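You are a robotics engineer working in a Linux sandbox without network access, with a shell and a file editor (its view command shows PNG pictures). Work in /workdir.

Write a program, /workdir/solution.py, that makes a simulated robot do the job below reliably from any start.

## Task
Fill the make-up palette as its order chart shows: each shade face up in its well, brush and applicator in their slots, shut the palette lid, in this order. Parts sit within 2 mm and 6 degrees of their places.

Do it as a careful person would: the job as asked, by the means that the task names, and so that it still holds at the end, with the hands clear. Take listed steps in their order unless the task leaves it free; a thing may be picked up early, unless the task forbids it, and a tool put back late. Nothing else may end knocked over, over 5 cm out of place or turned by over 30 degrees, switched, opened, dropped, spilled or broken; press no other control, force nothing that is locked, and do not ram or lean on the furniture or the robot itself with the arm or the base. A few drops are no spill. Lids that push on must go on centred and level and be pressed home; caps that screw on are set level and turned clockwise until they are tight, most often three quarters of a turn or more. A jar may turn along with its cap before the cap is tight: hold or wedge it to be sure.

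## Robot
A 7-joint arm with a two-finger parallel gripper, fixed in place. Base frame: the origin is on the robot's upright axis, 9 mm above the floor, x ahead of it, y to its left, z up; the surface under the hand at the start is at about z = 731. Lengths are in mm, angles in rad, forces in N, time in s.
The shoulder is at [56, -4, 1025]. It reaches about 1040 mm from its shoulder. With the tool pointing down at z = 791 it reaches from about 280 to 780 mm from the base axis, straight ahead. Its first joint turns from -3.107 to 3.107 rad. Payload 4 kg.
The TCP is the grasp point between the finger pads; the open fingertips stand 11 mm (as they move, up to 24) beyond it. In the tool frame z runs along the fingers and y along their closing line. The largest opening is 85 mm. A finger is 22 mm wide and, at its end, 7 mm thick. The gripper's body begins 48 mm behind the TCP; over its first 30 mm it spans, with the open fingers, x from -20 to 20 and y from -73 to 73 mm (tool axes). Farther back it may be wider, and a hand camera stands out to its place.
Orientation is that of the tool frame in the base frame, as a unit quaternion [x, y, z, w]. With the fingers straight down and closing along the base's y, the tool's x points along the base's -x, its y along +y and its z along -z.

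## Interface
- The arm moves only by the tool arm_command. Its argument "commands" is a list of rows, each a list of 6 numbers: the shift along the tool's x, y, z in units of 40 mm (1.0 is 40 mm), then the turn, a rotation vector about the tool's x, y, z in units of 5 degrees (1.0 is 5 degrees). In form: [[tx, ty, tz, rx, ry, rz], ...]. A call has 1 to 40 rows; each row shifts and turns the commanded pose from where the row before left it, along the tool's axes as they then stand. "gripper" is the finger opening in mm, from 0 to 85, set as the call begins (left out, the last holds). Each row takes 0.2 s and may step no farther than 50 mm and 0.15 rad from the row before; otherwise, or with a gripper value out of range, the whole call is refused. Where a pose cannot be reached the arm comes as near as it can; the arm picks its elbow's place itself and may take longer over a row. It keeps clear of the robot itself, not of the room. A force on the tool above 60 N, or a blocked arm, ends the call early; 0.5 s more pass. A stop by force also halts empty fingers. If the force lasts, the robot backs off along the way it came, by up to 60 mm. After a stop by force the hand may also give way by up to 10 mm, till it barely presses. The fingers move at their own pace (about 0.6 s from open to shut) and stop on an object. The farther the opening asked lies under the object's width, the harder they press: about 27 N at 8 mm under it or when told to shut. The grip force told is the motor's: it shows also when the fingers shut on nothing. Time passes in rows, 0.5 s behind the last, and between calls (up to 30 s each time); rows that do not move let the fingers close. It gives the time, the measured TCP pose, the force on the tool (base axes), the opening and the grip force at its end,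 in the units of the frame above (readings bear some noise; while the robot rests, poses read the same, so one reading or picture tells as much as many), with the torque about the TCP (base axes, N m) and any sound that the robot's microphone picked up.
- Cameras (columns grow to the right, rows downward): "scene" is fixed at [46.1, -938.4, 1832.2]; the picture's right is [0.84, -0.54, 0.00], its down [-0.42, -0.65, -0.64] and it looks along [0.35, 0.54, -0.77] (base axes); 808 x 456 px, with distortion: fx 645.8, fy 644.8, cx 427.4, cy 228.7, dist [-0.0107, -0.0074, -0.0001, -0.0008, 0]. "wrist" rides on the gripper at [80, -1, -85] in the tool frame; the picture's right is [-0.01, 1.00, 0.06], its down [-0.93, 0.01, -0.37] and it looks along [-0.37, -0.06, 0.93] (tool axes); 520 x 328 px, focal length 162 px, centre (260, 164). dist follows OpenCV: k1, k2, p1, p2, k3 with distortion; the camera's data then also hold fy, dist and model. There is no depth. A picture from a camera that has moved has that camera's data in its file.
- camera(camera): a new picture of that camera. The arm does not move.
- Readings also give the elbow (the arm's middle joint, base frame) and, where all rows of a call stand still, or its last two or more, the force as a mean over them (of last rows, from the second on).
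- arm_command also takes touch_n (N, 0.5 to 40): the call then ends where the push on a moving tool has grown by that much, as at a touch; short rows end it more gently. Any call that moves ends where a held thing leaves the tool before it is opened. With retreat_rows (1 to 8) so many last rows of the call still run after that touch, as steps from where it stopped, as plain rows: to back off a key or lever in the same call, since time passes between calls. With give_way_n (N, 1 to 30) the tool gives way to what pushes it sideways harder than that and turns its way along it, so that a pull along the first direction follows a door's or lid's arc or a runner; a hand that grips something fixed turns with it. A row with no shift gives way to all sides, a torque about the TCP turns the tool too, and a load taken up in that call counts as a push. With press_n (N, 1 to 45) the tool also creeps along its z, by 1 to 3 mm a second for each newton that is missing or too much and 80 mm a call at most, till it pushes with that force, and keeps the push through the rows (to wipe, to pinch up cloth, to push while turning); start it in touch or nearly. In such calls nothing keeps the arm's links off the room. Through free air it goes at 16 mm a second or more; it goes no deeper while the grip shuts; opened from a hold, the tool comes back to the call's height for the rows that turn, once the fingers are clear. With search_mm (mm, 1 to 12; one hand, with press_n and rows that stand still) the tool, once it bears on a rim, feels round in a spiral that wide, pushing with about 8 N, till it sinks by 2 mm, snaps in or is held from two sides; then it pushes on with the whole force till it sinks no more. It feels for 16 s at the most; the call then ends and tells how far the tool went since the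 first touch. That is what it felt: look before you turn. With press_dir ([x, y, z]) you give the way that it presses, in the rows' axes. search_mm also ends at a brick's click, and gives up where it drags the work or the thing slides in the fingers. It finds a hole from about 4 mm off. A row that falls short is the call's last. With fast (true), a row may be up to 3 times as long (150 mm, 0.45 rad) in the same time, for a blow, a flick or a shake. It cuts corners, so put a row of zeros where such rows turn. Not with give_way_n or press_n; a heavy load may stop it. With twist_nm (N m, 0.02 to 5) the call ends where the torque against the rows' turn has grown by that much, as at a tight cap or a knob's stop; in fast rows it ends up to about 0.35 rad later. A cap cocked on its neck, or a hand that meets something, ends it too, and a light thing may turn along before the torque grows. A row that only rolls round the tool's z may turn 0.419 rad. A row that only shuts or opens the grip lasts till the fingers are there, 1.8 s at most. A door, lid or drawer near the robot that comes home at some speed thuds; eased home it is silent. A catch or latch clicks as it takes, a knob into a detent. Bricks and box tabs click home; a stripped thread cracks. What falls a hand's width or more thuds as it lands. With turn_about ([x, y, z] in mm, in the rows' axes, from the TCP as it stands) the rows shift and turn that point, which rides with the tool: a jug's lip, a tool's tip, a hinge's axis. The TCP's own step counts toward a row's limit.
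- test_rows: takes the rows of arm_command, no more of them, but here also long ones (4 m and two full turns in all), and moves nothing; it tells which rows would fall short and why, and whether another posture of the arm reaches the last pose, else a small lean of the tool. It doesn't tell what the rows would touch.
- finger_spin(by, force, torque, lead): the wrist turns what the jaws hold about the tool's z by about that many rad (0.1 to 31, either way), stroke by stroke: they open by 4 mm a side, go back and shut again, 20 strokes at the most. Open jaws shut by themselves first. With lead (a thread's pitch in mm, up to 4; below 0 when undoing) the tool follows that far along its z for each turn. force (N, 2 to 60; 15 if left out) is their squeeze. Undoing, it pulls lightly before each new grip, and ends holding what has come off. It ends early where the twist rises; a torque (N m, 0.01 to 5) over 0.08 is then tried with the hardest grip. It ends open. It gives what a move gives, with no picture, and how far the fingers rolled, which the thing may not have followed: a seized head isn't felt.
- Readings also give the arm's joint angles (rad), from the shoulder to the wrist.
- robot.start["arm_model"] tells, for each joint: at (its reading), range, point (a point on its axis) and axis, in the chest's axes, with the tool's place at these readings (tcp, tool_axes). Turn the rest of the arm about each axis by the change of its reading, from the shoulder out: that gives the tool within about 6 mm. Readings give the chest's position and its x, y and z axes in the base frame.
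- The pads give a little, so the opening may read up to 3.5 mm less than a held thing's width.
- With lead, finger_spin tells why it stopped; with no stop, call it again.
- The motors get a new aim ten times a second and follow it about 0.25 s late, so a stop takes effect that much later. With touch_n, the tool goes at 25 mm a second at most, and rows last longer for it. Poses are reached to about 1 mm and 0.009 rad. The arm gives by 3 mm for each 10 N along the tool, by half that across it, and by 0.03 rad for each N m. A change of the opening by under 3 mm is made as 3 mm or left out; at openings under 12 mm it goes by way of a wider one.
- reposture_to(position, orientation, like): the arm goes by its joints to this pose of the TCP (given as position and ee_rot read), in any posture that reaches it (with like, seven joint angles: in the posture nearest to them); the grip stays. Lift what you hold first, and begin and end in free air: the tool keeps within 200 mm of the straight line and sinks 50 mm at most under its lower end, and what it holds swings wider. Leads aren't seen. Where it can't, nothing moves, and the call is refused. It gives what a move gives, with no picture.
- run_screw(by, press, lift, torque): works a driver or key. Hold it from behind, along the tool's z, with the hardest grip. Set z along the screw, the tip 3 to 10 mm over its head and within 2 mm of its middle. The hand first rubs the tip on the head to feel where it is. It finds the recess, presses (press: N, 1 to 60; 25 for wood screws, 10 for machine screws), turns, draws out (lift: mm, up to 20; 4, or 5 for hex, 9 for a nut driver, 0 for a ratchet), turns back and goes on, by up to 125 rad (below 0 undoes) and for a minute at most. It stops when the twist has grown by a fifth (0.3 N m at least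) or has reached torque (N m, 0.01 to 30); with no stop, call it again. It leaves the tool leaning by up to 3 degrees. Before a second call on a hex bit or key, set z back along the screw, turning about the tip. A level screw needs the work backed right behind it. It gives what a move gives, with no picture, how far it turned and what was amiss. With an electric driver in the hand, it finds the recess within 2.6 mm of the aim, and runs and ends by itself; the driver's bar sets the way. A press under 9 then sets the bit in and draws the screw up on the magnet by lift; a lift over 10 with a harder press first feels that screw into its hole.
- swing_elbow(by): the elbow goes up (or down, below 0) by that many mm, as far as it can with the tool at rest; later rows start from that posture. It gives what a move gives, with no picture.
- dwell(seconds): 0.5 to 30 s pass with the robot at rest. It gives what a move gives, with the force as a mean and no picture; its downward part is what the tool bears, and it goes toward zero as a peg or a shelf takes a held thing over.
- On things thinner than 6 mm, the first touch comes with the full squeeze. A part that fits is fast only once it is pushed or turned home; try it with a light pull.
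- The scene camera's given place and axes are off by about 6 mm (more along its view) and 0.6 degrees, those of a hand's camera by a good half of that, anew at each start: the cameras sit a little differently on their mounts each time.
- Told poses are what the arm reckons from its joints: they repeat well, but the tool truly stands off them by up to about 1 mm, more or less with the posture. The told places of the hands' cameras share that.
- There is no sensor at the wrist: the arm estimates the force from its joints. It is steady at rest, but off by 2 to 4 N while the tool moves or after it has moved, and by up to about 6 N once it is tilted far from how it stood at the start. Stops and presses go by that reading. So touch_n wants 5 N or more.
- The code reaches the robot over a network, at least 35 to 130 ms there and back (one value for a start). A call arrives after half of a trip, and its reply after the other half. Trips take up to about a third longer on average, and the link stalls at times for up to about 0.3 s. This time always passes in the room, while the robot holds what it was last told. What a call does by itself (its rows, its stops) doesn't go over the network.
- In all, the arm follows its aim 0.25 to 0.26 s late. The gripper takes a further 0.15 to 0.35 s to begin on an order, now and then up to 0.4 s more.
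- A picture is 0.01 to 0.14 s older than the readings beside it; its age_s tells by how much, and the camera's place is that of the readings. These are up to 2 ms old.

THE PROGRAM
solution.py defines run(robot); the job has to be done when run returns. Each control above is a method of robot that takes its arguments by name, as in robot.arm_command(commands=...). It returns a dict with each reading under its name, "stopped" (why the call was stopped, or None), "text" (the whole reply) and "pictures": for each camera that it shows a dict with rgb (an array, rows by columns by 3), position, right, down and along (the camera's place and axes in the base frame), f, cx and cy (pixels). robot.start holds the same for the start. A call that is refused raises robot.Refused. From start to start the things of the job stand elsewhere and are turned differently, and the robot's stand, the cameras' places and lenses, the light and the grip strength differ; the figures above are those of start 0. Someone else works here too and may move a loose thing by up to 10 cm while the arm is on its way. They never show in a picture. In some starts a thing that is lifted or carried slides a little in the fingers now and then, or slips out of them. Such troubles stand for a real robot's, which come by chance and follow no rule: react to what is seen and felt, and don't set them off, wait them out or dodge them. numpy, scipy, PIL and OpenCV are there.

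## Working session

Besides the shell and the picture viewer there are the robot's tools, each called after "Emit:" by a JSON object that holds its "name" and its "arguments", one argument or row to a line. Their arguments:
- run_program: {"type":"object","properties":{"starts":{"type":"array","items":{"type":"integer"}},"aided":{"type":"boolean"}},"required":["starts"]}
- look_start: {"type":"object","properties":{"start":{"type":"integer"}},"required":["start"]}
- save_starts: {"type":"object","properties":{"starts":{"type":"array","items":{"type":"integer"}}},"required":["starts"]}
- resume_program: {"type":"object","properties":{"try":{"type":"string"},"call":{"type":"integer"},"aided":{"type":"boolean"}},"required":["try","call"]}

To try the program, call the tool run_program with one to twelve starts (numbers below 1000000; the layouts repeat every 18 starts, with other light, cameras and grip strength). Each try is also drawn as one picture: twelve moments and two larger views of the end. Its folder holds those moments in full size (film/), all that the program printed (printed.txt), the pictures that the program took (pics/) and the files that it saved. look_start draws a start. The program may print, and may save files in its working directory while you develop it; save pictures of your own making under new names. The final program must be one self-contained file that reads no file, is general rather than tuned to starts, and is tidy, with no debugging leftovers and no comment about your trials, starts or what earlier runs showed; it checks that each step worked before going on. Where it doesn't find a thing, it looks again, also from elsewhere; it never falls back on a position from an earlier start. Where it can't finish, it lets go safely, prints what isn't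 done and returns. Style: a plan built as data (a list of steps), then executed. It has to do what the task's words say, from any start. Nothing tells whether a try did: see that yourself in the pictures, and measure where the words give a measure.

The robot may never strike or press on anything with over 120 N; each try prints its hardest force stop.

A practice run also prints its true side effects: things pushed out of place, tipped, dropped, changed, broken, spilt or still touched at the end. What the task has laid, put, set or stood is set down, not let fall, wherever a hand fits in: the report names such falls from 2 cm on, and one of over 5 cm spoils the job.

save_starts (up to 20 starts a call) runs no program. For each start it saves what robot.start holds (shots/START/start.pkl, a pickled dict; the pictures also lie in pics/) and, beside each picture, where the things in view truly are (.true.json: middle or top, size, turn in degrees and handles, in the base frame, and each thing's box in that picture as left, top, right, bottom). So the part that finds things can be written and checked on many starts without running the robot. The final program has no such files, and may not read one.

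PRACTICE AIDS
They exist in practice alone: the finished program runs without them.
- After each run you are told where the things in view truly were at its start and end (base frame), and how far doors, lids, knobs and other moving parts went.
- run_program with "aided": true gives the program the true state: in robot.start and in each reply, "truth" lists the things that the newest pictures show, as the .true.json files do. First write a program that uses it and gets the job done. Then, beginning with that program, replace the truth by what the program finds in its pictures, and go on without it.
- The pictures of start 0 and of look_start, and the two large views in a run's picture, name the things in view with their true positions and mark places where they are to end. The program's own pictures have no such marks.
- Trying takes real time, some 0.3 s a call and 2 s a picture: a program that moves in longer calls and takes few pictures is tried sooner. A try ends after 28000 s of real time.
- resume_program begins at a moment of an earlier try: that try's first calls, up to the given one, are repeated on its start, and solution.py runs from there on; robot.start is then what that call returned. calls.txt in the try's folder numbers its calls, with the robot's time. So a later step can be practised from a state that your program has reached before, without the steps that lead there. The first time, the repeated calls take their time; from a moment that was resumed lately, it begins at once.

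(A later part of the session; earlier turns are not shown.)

Emit:
{"name": "run_program", "arguments": {
  "starts": [720009,720010,720011,720012,720013,720014,720015,720016,720017]
}}

```text
start 720009: the program ran to its end; ended at 747 s after 508 calls; force stops 0; side effects: none; picture: runs/034_start720009/film.png
truly, at the start (base frame, mm): cream eyeshadow middle [444.0, 313.0, 738.0], turned -168.0 degrees; gold eyeshadow middle [479.0, 389.0, 738.0], turned -93.0 degrees; orange eyeshadow middle [837.0, 288.0, 738.0], turned 5.0 degrees; pink eyeshadow middle [757.0, -34.0, 738.0], turned 110.0 degrees; red eyeshadow middle [409.0, -68.0, 738.0], turned -150.0 degrees; purple eyeshadow middle [466.0, 208.0, 738.0], turned -2.0 degrees; teal eyeshadow middle [452.0, 121.0, 738.0], turned 144.0 degrees; brown eyeshadow middle [727.0, -333.0, 738.0], turned -155.0 degrees; black eyeshadow middle [594.0, -146.0, 738.0], turned 74.0 degrees; pink blusher middle [460.0, -9.0, 738.0], turned 27.0 degrees; brown bronzer middle [575.0, 297.0, 738.0], turned -29.0 degrees; eye brush middle [691.0, -154.0, 736.0], turned -53.0 degrees; sponge applicator middle [540.0, -169.0, 736.0], turned -89.0 degrees; palette lid middle [706.0, 44.0, 803.0], turned to 121.1 degrees (shut 0.0, open 125.0); palette case middle [600.0, 48.0, 743.0], turned -92.0 degrees; blue eyeshadow middle [521.0, -121.0, 738.0], turned -65.0 degrees
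truly, at the end (base frame, mm): cream eyeshadow middle [640.0, 95.0, 749.0], turned 175.0 degrees; gold eyeshadow middle [638.0, 58.0, 749.0], turned -110.0 degrees; orange eyeshadow middle [636.0, 21.0, 749.0], turned 9.0 degrees; pink eyeshadow middle [603.0, 96.0, 749.0], turned 79.0 degrees; red eyeshadow middle [601.0, 60.0, 749.0], turned -153.0 degrees; purple eyeshadow middle [600.0, 22.0, 749.0], turned -15.0 degrees; teal eyeshadow middle [566.0, 99.0, 749.0], turned 128.0 degrees; brown eyeshadow middle [564.0, 62.0, 749.0], turned -101.0 degrees; black eyeshadow middle [563.0, 25.0, 749.0], turned 88.0 degrees; pink blusher middle [626.0, -22.0, 749.0], turned 87.0 degrees; brown bronzer middle [569.0, -19.0, 749.0], turned -93.0 degrees; eye brush middle [634.0, 128.0, 748.0], turned -92.0 degrees; sponge applicator middle [575.0, 131.0, 748.0], turned -92.0 degrees; palette lid middle [600.0, 47.0, 756.0], turned to -0.0 degrees (shut 0.0, open 125.0); palette case middle [601.0, 47.0, 743.0], turned -93.0 degrees; blue eyeshadow middle [521.0, -121.0, 738.0], turned -65.0 degrees
truly, parts that move: palette lid turns from 0 (shut) to 125 (open) degrees: 121.1 at the start, -0 to 125 on the way, -0 at the end
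The palette is filled and shut.

start 720010: the program ran to its end; ended at 637 s after 451 calls; force stops 0; side effects: none; picture: runs/034_start720010/film.png
truly, at the start (base frame, mm): cream eyeshadow middle [617.0, -345.0, 748.0], turned -109.0 degrees; gold eyeshadow middle [700.0, 155.0, 748.0], turned -12.0 degrees; orange eyeshadow middle [627.0, -223.0, 748.0], turned 82.0 degrees; pink eyeshadow middle [594.0, -406.0, 748.0], turned -140.0 degrees; red eyeshadow middle [713.0, 357.0, 748.0], turned 50.0 degrees; purple eyeshadow middle [405.0, 76.0, 748.0], turned -107.0 degrees; teal eyeshadow middle [787.0, 118.0, 748.0], turned 71.0 degrees; brown eyeshadow middle [429.0, -117.0, 748.0], turned -123.0 degrees; black eyeshadow middle [689.0, 238.0, 748.0], turned -79.0 degrees; pink blusher middle [532.0, -279.0, 748.0], turned -114.0 degrees; brown bronzer middle [443.0, 168.0, 748.0], turned -109.0 degrees; eye brush middle [448.0, -201.0, 747.0], turned -88.0 degrees; sponge applicator middle [684.0, -262.0, 747.0], turned -88.0 degrees; palette lid middle [675.0, -43.0, 811.0], turned to 125.0 degrees (shut 0.0, open 125.0); blue eyeshadow middle [551.0, -192.0, 748.0], turned -89.0 degrees; palette case middle [564.0, -44.0, 754.0], turned -90.0 degrees
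truly, at the end (base frame, mm): cream eyeshadow middle [600.0, 7.0, 759.0], turned -96.0 degrees; gold eyeshadow middle [601.0, -31.0, 759.0], turned -10.0 degrees; orange eyeshadow middle [601.0, -68.0, 759.0], turned 100.0 degrees; pink eyeshadow middle [563.0, 7.0, 759.0], turned -110.0 degrees; red eyeshadow middle [563.0, -31.0, 759.0], turned 47.0 degrees; purple eyeshadow middle [563.0, -69.0, 759.0], turned -111.0 degrees; teal eyeshadow middle [525.0, 7.0, 759.0], turned 136.0 degrees; brown eyeshadow middle [525.0, -31.0, 759.0], turned -120.0 degrees; black eyeshadow middle [526.0, -68.0, 759.0], turned -96.0 degrees; pink blusher middle [593.0, -112.0, 759.0], turned -90.0 degrees; brown bronzer middle [535.0, -113.0, 759.0], turned -89.0 degrees; eye brush middle [592.0, 40.0, 758.0], turned -90.0 degrees; sponge applicator middle [534.0, 40.0, 758.0], turned -90.0 degrees; palette lid middle [562.0, -43.0, 766.0], turned to -0.0 degrees (shut 0.0, open 125.0); palette case middle [563.0, -43.0, 754.0], turned -90.0 degrees; blue eyeshadow middle [551.0, -192.0, 748.0], turned -89.0 degrees
truly, parts that move: palette lid turns from 0 (shut) to 125 (open) degrees: 125 at the start, -0 to 125 on the way, -0 at the end
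Setback in step 'fill the hinge-side oblong well': stopped in row 9: the held thing left the tool; the commanded pose is now the measured one
The palette is filled and shut.

start 720011: the program ran to its end; ended at 675 s after 477 calls; force stops 0; side effects: none; picture: runs/034_start720011/film.png
truly, at the start (base frame, mm): cream eyeshadow middle [345.0, -89.0, 746.0], turned -35.0 degrees; gold eyeshadow middle [433.0, -172.0, 746.0], turned 38.0 degrees; orange eyeshadow middle [423.0, -102.0, 746.0], turned -139.0 degrees; pink eyeshadow middle [445.0, 178.0, 746.0], turned -44.0 degrees; red eyeshadow middle [372.0, 277.0, 746.0], turned 22.0 degrees; purple eyeshadow middle [777.0, -197.0, 746.0], turned 33.0 degrees; teal eyeshadow middle [466.0, 110.0, 746.0], turned -2.0 degrees; brown eyeshadow middle [598.0, 388.0, 746.0], turned 143.0 degrees; black eyeshadow middle [591.0, 290.0, 746.0], turned 67.0 degrees; pink blusher middle [748.0, 175.0, 746.0], turned -65.0 degrees; brown bronzer middle [434.0, -40.0, 746.0], turned 37.0 degrees; eye brush middle [547.0, -215.0, 745.0], turned -70.0 degrees; sponge applicator middle [524.0, -164.0, 745.0], turned -63.0 degrees; palette lid middle [678.0, 45.0, 808.0], turned to 118.4 degrees (shut 0.0, open 125.0); grey swab cup middle [525.0, -442.0, 761.0], turned -58.0 degrees; blue eyeshadow middle [501.0, -102.0, 746.0], turned -83.0 degrees
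truly, at the end (base frame, mm): cream eyeshadow middle [618.0, 92.0, 756.0], turned -21.0 degrees; gold eyeshadow middle [618.0, 58.0, 756.0], turned 47.0 degrees; orange eyeshadow middle [617.0, 23.0, 756.0], turned -135.0 degrees; pink eyeshadow middle [584.0, 93.0, 756.0], turned -62.0 degrees; red eyeshadow middle [584.0, 58.0, 756.0], turned -5.0 degrees; purple eyeshadow middle [583.0, 25.0, 756.0], turned 46.0 degrees; teal eyeshadow middle [550.0, 94.0, 756.0], turned -5.0 degrees; brown eyeshadow middle [550.0, 60.0, 756.0], turned 130.0 degrees; black eyeshadow middle [548.0, 26.0, 756.0], turned 47.0 degrees; pink blusher middle [608.0, -16.0, 756.0], turned 88.0 degrees; brown bronzer middle [555.0, -14.0, 756.0], turned 88.0 degrees; eye brush middle [613.0, 122.0, 755.0], turned -92.0 degrees; sponge applicator middle [559.0, 124.0, 755.0], turned -91.0 degrees; palette lid middle [582.0, 47.0, 762.0], turned to -0.0 degrees (shut 0.0, open 125.0); palette case middle [583.0, 47.0, 751.0], turned -92.0 degrees; blue eyeshadow middle [501.0, -102.0, 746.0], turned -83.0 degrees
truly, parts that move: palette lid turns from 0 (shut) to 125 (open) degrees: 118.4 at the start, -0 to 120.6 on the way, -0 at the end
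Setback in step 'fill the hinge-side left round well': the fingers did not close on the part
The palette is filled and shut.

start 720012: the program ran to its end; ended at 734 s after 500 calls; force stops 0; side effects: none; picture: runs/034_start720012/film.png
truly, at the start (base frame, mm): cream eyeshadow middle [484.0, -52.0, 739.0], turned -40.0 degrees; gold eyeshadow middle [460.0, 381.0, 739.0], turned -96.0 degrees; orange eyeshadow middle [660.0, 394.0, 739.0], turned 79.0 degrees; pink eyeshadow middle [440.0, 318.0, 739.0], turned -121.0 degrees; red eyeshadow middle [405.0, 476.0, 739.0], turned -8.0 degrees; purple eyeshadow middle [386.0, -41.0, 739.0], turned -51.0 degrees; teal eyeshadow middle [549.0, 568.0, 739.0], turned -128.0 degrees; brown eyeshadow middle [335.0, -110.0, 739.0], turned 26.0 degrees; black eyeshadow middle [642.0, 331.0, 739.0], turned -94.0 degrees; pink blusher middle [775.0, 45.0, 739.0], turned -40.0 degrees; brown bronzer middle [695.0, 469.0, 739.0], turned -118.0 degrees; eye brush middle [606.0, 1.0, 738.0], turned -98.0 degrees; sponge applicator middle [574.0, -133.0, 747.0], turned -92.0 degrees; palette lid middle [651.0, 201.0, 800.0], turned to 125.0 degrees (shut 0.0, open 125.0); palette case middle [543.0, 199.0, 744.0], turned -89.0 degrees; green eyeshadow middle [601.0, 395.0, 739.0], turned -47.0 degrees
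truly, at the end (base frame, mm): cream eyeshadow middle [578.0, 248.0, 750.0], turned -38.0 degrees; gold eyeshadow middle [579.0, 211.0, 750.0], turned -110.0 degrees; orange eyeshadow middle [580.0, 175.0, 750.0], turned 64.0 degrees; pink eyeshadow middle [542.0, 247.0, 750.0], turned -119.0 degrees; red eyeshadow middle [543.0, 211.0, 750.0], turned -36.0 degrees; purple eyeshadow middle [543.0, 174.0, 750.0], turned -49.0 degrees; teal eyeshadow middle [505.0, 246.0, 750.0], turned -129.0 degrees; brown eyeshadow middle [506.0, 210.0, 750.0], turned 43.0 degrees; black eyeshadow middle [507.0, 173.0, 750.0], turned -5.0 degrees; pink blusher middle [572.0, 132.0, 750.0], turned -89.0 degrees; brown bronzer middle [516.0, 131.0, 750.0], turned -89.0 degrees; eye brush middle [570.0, 280.0, 749.0], turned -89.0 degrees; sponge applicator middle [513.0, 279.0, 749.0], turned -89.0 degrees; palette lid middle [542.0, 198.0, 756.0], turned to -0.0 degrees (shut 0.0, open 125.0); palette case middle [543.0, 198.0, 744.0], turned -89.0 degrees; blue eyeshadow middle [512.0, 11.0, 739.0], turned -80.0 degrees
truly, parts that move: palette lid turns from 0 (shut) to 125 (open) degrees: 125 at the start, -0 to 125 on the way, -0 at the end
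The palette is filled and shut.

start 720013: the program ran to its end; ended at 714 s after 495 calls; force stops 0; side effects: none; picture: runs/034_start720013/film.png
truly, at the start (base frame, mm): cream eyeshadow middle [496.0, 149.0, 737.0], turned 148.0 degrees; gold eyeshadow middle [588.0, 480.0, 737.0], turned 22.0 degrees; orange eyeshadow middle [801.0, -33.0, 737.0], turned 20.0 degrees; pink eyeshadow middle [729.0, -43.0, 737.0], turned -13.0 degrees; red eyeshadow middle [419.0, 250.0, 737.0], turned -38.0 degrees; purple eyeshadow middle [621.0, -29.0, 737.0], turned -59.0 degrees; teal eyeshadow middle [728.0, 429.0, 737.0], turned 125.0 degrees; brown eyeshadow middle [502.0, 225.0, 737.0], turned 72.0 degrees; black eyeshadow middle [599.0, 368.0, 737.0], turned 171.0 degrees; pink blusher middle [405.0, 81.0, 737.0], turned 66.0 degrees; brown bronzer middle [608.0, 534.0, 737.0], turned -111.0 degrees; eye brush middle [656.0, -107.0, 743.0], turned -49.0 degrees; sponge applicator middle [636.0, -196.0, 736.0], turned -81.0 degrees; palette lid middle [697.0, 173.0, 803.0], turned to 112.2 degrees (shut 0.0, open 125.0); grey swab cup middle [565.0, -351.0, 753.0], turned -138.0 degrees; blue eyeshadow middle [530.0, 10.0, 737.0], turned -139.0 degrees
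truly, at the end (base frame, mm): cream eyeshadow middle [638.0, 215.0, 747.0], turned 138.0 degrees; gold eyeshadow middle [641.0, 181.0, 747.0], turned -5.0 degrees; orange eyeshadow middle [643.0, 146.0, 747.0], turned 23.0 degrees; pink eyeshadow middle [604.0, 213.0, 747.0], turned -7.0 degrees; red eyeshadow middle [607.0, 178.0, 747.0], turned -55.0 degrees; purple eyeshadow middle [609.0, 144.0, 747.0], turned -59.0 degrees; teal eyeshadow middle [570.0, 210.0, 747.0], turned 136.0 degrees; brown eyeshadow middle [572.0, 176.0, 747.0], turned 67.0 degrees; black eyeshadow middle [575.0, 142.0, 747.0], turned 159.0 degrees; pink blusher middle [638.0, 106.0, 747.0], turned 94.0 degrees; brown bronzer middle [585.0, 101.0, 747.0], turned -86.0 degrees; eye brush middle [629.0, 245.0, 746.0], turned -86.0 degrees; sponge applicator middle [575.0, 242.0, 746.0], turned -86.0 degrees; palette lid middle [607.0, 166.0, 754.0], turned to -0.0 degrees (shut 0.0, open 125.0); palette case middle [608.0, 167.0, 742.0], turned -86.0 degrees; blue eyeshadow middle [530.0, 10.0, 737.0], turned -139.0 degrees
truly, parts that move: palette lid turns from 0 (shut) to 125 (open) degrees: 112.2 at the start, -0 to 113.8 on the way, -0 at the end
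The palette is filled and shut.

start 720014: the program ran to its end; ended at 874 s after 581 calls; force stops 0; side effects: none; picture: runs/034_start720014/film.png
truly, at the start (base frame, mm): cream eyeshadow middle [838.0, -215.0, 749.0], turned -26.0 degrees; gold eyeshadow middle [722.0, -110.0, 749.0], turned -167.0 degrees; orange eyeshadow middle [721.0, 121.0, 749.0], turned -115.0 degrees; pink eyeshadow middle [686.0, 292.0, 749.0], turned 35.0 degrees; red eyeshadow middle [506.0, 240.0, 749.0], turned 67.0 degrees; purple eyeshadow middle [562.0, -166.0, 749.0], turned 113.0 degrees; teal eyeshadow middle [456.0, -60.0, 749.0], turned 3.0 degrees; brown eyeshadow middle [489.0, 319.0, 749.0], turned -111.0 degrees; black eyeshadow middle [655.0, -141.0, 749.0], turned -53.0 degrees; pink blusher middle [684.0, 395.0, 749.0], turned -173.0 degrees; brown bronzer middle [578.0, 378.0, 749.0], turned 117.0 degrees; eye brush middle [647.0, -182.0, 748.0], turned -87.0 degrees; sponge applicator middle [735.0, -214.0, 748.0], turned -101.0 degrees; palette lid middle [685.0, 57.0, 813.0], turned to 119.6 degrees (shut 0.0, open 125.0); blue eyeshadow middle [510.0, -90.0, 749.0], turned -69.0 degrees; palette case middle [585.0, 48.0, 755.0], turned -85.0 degrees
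truly, at the end (base frame, mm): cream eyeshadow middle [616.0, 99.0, 760.0], turned 12.0 degrees; gold eyeshadow middle [620.0, 64.0, 760.0], turned 121.0 degrees; orange eyeshadow middle [623.0, 29.0, 760.0], turned -163.0 degrees; pink eyeshadow middle [581.0, 96.0, 760.0], turned 33.0 degrees; red eyeshadow middle [584.0, 61.0, 760.0], turned 51.0 degrees; purple eyeshadow middle [587.0, 25.0, 760.0], turned 121.0 degrees; teal eyeshadow middle [545.0, 93.0, 760.0], turned 10.0 degrees; brown eyeshadow middle [549.0, 57.0, 760.0], turned -126.0 degrees; black eyeshadow middle [552.0, 22.0, 760.0], turned -49.0 degrees; pink blusher middle [619.0, -14.0, 760.0], turned -84.0 degrees; brown bronzer middle [564.0, -19.0, 760.0], turned 96.0 degrees; eye brush middle [606.0, 129.0, 759.0], turned -84.0 degrees; sponge applicator middle [550.0, 124.0, 759.0], turned -84.0 degrees; palette lid middle [585.0, 48.0, 767.0], turned to -0.0 degrees (shut 0.0, open 125.0); palette case middle [586.0, 48.0, 755.0], turned -84.0 degrees; blue eyeshadow middle [510.0, -90.0, 749.0], turned -69.0 degrees
truly, parts that move: palette lid turns from 0 (shut) to 125 (open) degrees: 119.6 at the start, -0 to 121.3 on the way, -0 at the end
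Setback in step 'fill the front oblong well': stopped in row 11: the held thing left the tool; the commanded pose is now the measured one
Setback in step 'fill the front oblong well': a finger came down on something beside the part
Setback in step 'fill the hinge-side centre round well': stopped in row 15: the held thing left the tool; the commanded pose is now the measured one
Setback in step 'fill the hinge-side centre round well': a finger came down on something beside the part
The palette is filled and shut.

start 720015: the program ran to its end; ended at 691 s after 470 calls; force stops 0; side effects: none; picture: runs/034_start720015/film.png
truly, at the start (base frame, mm): cream eyeshadow middle [601.0, 479.0, 737.0], turned -9.0 degrees; gold eyeshadow middle [635.0, 4.0, 737.0], turned 142.0 degrees; orange eyeshadow middle [615.0, 360.0, 737.0], turned 25.0 degrees; pink eyeshadow middle [553.0, -116.0, 737.0], turned -160.0 degrees; red eyeshadow middle [456.0, 183.0, 737.0], turned -15.0 degrees; purple eyeshadow middle [469.0, 332.0, 737.0], turned -65.0 degrees; teal eyeshadow middle [491.0, 485.0, 737.0], turned -134.0 degrees; brown eyeshadow middle [480.0, 94.0, 737.0], turned 86.0 degrees; black eyeshadow middle [563.0, 401.0, 737.0], turned 106.0 degrees; pink blusher middle [516.0, 587.0, 737.0], turned -23.0 degrees; brown bronzer middle [736.0, -91.0, 737.0], turned -101.0 degrees; eye brush middle [605.0, -91.0, 736.0], turned -87.0 degrees; sponge applicator middle [747.0, -208.0, 736.0], turned -86.0 degrees; palette lid middle [711.0, 164.0, 801.0], turned to 118.4 degrees (shut 0.0, open 125.0); blue eyeshadow middle [517.0, 11.0, 737.0], turned -71.0 degrees; palette case middle [613.0, 161.0, 743.0], turned -88.0 degrees
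truly, at the end (base frame, mm): cream eyeshadow middle [646.0, 208.0, 748.0], turned -37.0 degrees; gold eyeshadow middle [647.0, 174.0, 748.0], turned 143.0 degrees; orange eyeshadow middle [648.0, 138.0, 748.0], turned 11.0 degrees; pink eyeshadow middle [611.0, 207.0, 748.0], turned -158.0 degrees; red eyeshadow middle [612.0, 172.0, 748.0], turned -28.0 degrees; purple eyeshadow middle [613.0, 137.0, 748.0], turned -79.0 degrees; teal eyeshadow middle [575.0, 206.0, 748.0], turned -163.0 degrees; brown eyeshadow middle [577.0, 171.0, 748.0], turned 87.0 degrees; black eyeshadow middle [578.0, 136.0, 748.0], turned 93.0 degrees; pink blusher middle [641.0, 97.0, 748.0], turned -88.0 degrees; brown bronzer middle [587.0, 94.0, 748.0], turned -88.0 degrees; eye brush middle [638.0, 239.0, 747.0], turned -88.0 degrees; sponge applicator middle [582.0, 238.0, 747.0], turned -88.0 degrees; palette lid middle [611.0, 160.0, 754.0], turned to -0.0 degrees (shut 0.0, open 125.0); palette case middle [612.0, 160.0, 743.0], turned -88.0 degrees; blue eyeshadow middle [517.0, 11.0, 737.0], turned -71.0 degrees
truly, parts that move: palette lid turns from 0 (shut) to 125 (open) degrees: 118.4 at the start, -0 to 119.6 on the way, -0 at the end
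Setback in step 'fill the hinge-side left round well': the fingers did not close on the part
The palette is filled and shut.

start 720016: the program ran to its end; ended at 694 s after 489 calls; force stops 0; side effects: none; picture: runs/034_start720016/film.png
truly, at the start (base frame, mm): cream eyeshadow middle [532.0, -227.0, 751.0], turned 127.0 degrees; gold eyeshadow middle [524.0, 364.0, 751.0], turned -122.0 degrees; orange eyeshadow middle [419.0, 207.0, 751.0], turned 36.0 degrees; pink eyeshadow middle [717.0, 9.0, 751.0], turned -70.0 degrees; red eyeshadow middle [394.0, -262.0, 751.0], turned -149.0 degrees; purple eyeshadow middle [346.0, 213.0, 751.0], turned -24.0 degrees; teal eyeshadow middle [406.0, 119.0, 751.0], turned 5.0 degrees; brown eyeshadow middle [659.0, 288.0, 751.0], turned -42.0 degrees; black eyeshadow middle [453.0, -87.0, 751.0], turned -157.0 degrees; pink blusher middle [423.0, 7.0, 751.0], turned -156.0 degrees; brown bronzer middle [672.0, -135.0, 751.0], turned 26.0 degrees; eye brush middle [697.0, -216.0, 750.0], turned -125.0 degrees; sponge applicator middle [650.0, -266.0, 750.0], turned -74.0 degrees; palette lid middle [676.0, 99.0, 816.0], turned to 120.2 degrees (shut 0.0, open 125.0); palette case middle [573.0, 92.0, 757.0], turned -86.0 degrees; green eyeshadow middle [677.0, 336.0, 751.0], turned -41.0 degrees
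truly, at the end (base frame, mm): cream eyeshadow middle [606.0, 144.0, 762.0], turned 145.0 degrees; gold eyeshadow middle [608.0, 107.0, 762.0], turned -133.0 degrees; orange eyeshadow middle [610.0, 70.0, 762.0], turned 27.0 degrees; pink eyeshadow middle [570.0, 141.0, 762.0], turned -120.0 degrees; red eyeshadow middle [572.0, 104.0, 762.0], turned -131.0 degrees; purple eyeshadow middle [574.0, 68.0, 762.0], turned -52.0 degrees; teal eyeshadow middle [533.0, 138.0, 762.0], turned -7.0 degrees; brown eyeshadow middle [535.0, 102.0, 762.0], turned -54.0 degrees; black eyeshadow middle [537.0, 66.0, 762.0], turned -152.0 degrees; pink blusher middle [605.0, 27.0, 762.0], turned -86.0 degrees; brown bronzer middle [549.0, 24.0, 762.0], turned 94.0 degrees; eye brush middle [596.0, 175.0, 761.0], turned -86.0 degrees; sponge applicator middle [539.0, 171.0, 761.0], turned -86.0 degrees; palette lid middle [572.0, 92.0, 769.0], turned to -0.0 degrees (shut 0.0, open 125.0); palette case middle [573.0, 92.0, 757.0], turned -86.0 degrees; blue eyeshadow middle [589.0, -75.0, 751.0], turned -30.0 degrees
truly, parts that move: palette lid turns from 0 (shut) to 125 (open) degrees: 120.2 at the start, -0 to 125 on the way, -0 at the end
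Setback in step 'fill the middle right round well': the fingers did not close on the part
The palette is filled and shut.

start 720017: the program ran to its end; ended at 743 s after 523 calls; force stops 0; side effects: none; picture: runs/034_start720017/film.png
truly, at the start (base frame, mm): cream eyeshadow middle [719.0, 170.0, 746.0], turned 172.0 degrees; gold eyeshadow middle [679.0, -490.0, 746.0], turned -36.0 degrees; orange eyeshadow middle [672.0, 245.0, 746.0], turned 81.0 degrees; pink eyeshadow middle [472.0, -61.0, 746.0], turned 70.0 degrees; red eyeshadow middle [752.0, -190.0, 746.0], turned -175.0 degrees; purple eyeshadow middle [641.0, 37.0, 746.0], turned -7.0 degrees; teal eyeshadow middle [526.0, 42.0, 746.0], turned -160.0 degrees; brown eyeshadow middle [485.0, -153.0, 746.0], turned -122.0 degrees; black eyeshadow middle [665.0, -361.0, 746.0], turned 75.0 degrees; pink blusher middle [828.0, 53.0, 746.0], turned 13.0 degrees; brown bronzer middle [438.0, 121.0, 746.0], turned -118.0 degrees; eye brush middle [712.0, -417.0, 745.0], turned -69.0 degrees; sponge applicator middle [607.0, -353.0, 745.0], turned -68.0 degrees; palette lid middle [698.0, -139.0, 808.0], turned to 113.3 degrees (shut 0.0, open 125.0); palette case middle [612.0, -131.0, 751.0], turned -95.0 degrees; green eyeshadow middle [732.0, 29.0, 746.0], turned -105.0 degrees
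truly, at the end (base frame, mm): cream eyeshadow middle [649.0, -90.0, 755.0], turned 167.0 degrees; gold eyeshadow middle [646.0, -123.0, 755.0], turned -39.0 degrees; orange eyeshadow middle [643.0, -155.0, 755.0], turned 70.0 degrees; pink eyeshadow middle [616.0, -87.0, 755.0], turned 65.0 degrees; red eyeshadow middle [614.0, -120.0, 755.0], turned -132.0 degrees; purple eyeshadow middle [611.0, -152.0, 755.0], turned -13.0 degrees; teal eyeshadow middle [584.0, -85.0, 755.0], turned -165.0 degrees; brown eyeshadow middle [581.0, -117.0, 755.0], turned -112.0 degrees; black eyeshadow middle [578.0, -149.0, 755.0], turned 84.0 degrees; pink blusher middle [632.0, -193.0, 755.0], turned 85.0 degrees; brown bronzer middle [582.0, -188.0, 755.0], turned -95.0 degrees; eye brush middle [644.0, -61.0, 755.0], turned -96.0 degrees; sponge applicator middle [593.0, -57.0, 755.0], turned -95.0 degrees; palette lid middle [612.0, -131.0, 762.0], turned to -0.0 degrees (shut 0.0, open 125.0); palette case middle [612.0, -131.0, 751.0], turned -95.0 degrees; blue eyeshadow middle [606.0, -276.0, 746.0], turned -75.0 degrees
truly, parts that move: palette lid turns from 0 (shut) to 125 (open) degrees: 113.3 at the start, -0 to 114 on the way, -0 at the end
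Setback in step 'fill the hinge-side oblong well': the fingers did not close on the part
The palette is filled and shut.
```

```bash
cd /workdir && cmp solution.py dev/final_v3.py && echo same && wc -l solution.py
```

```text
same
1726 solution.py
```

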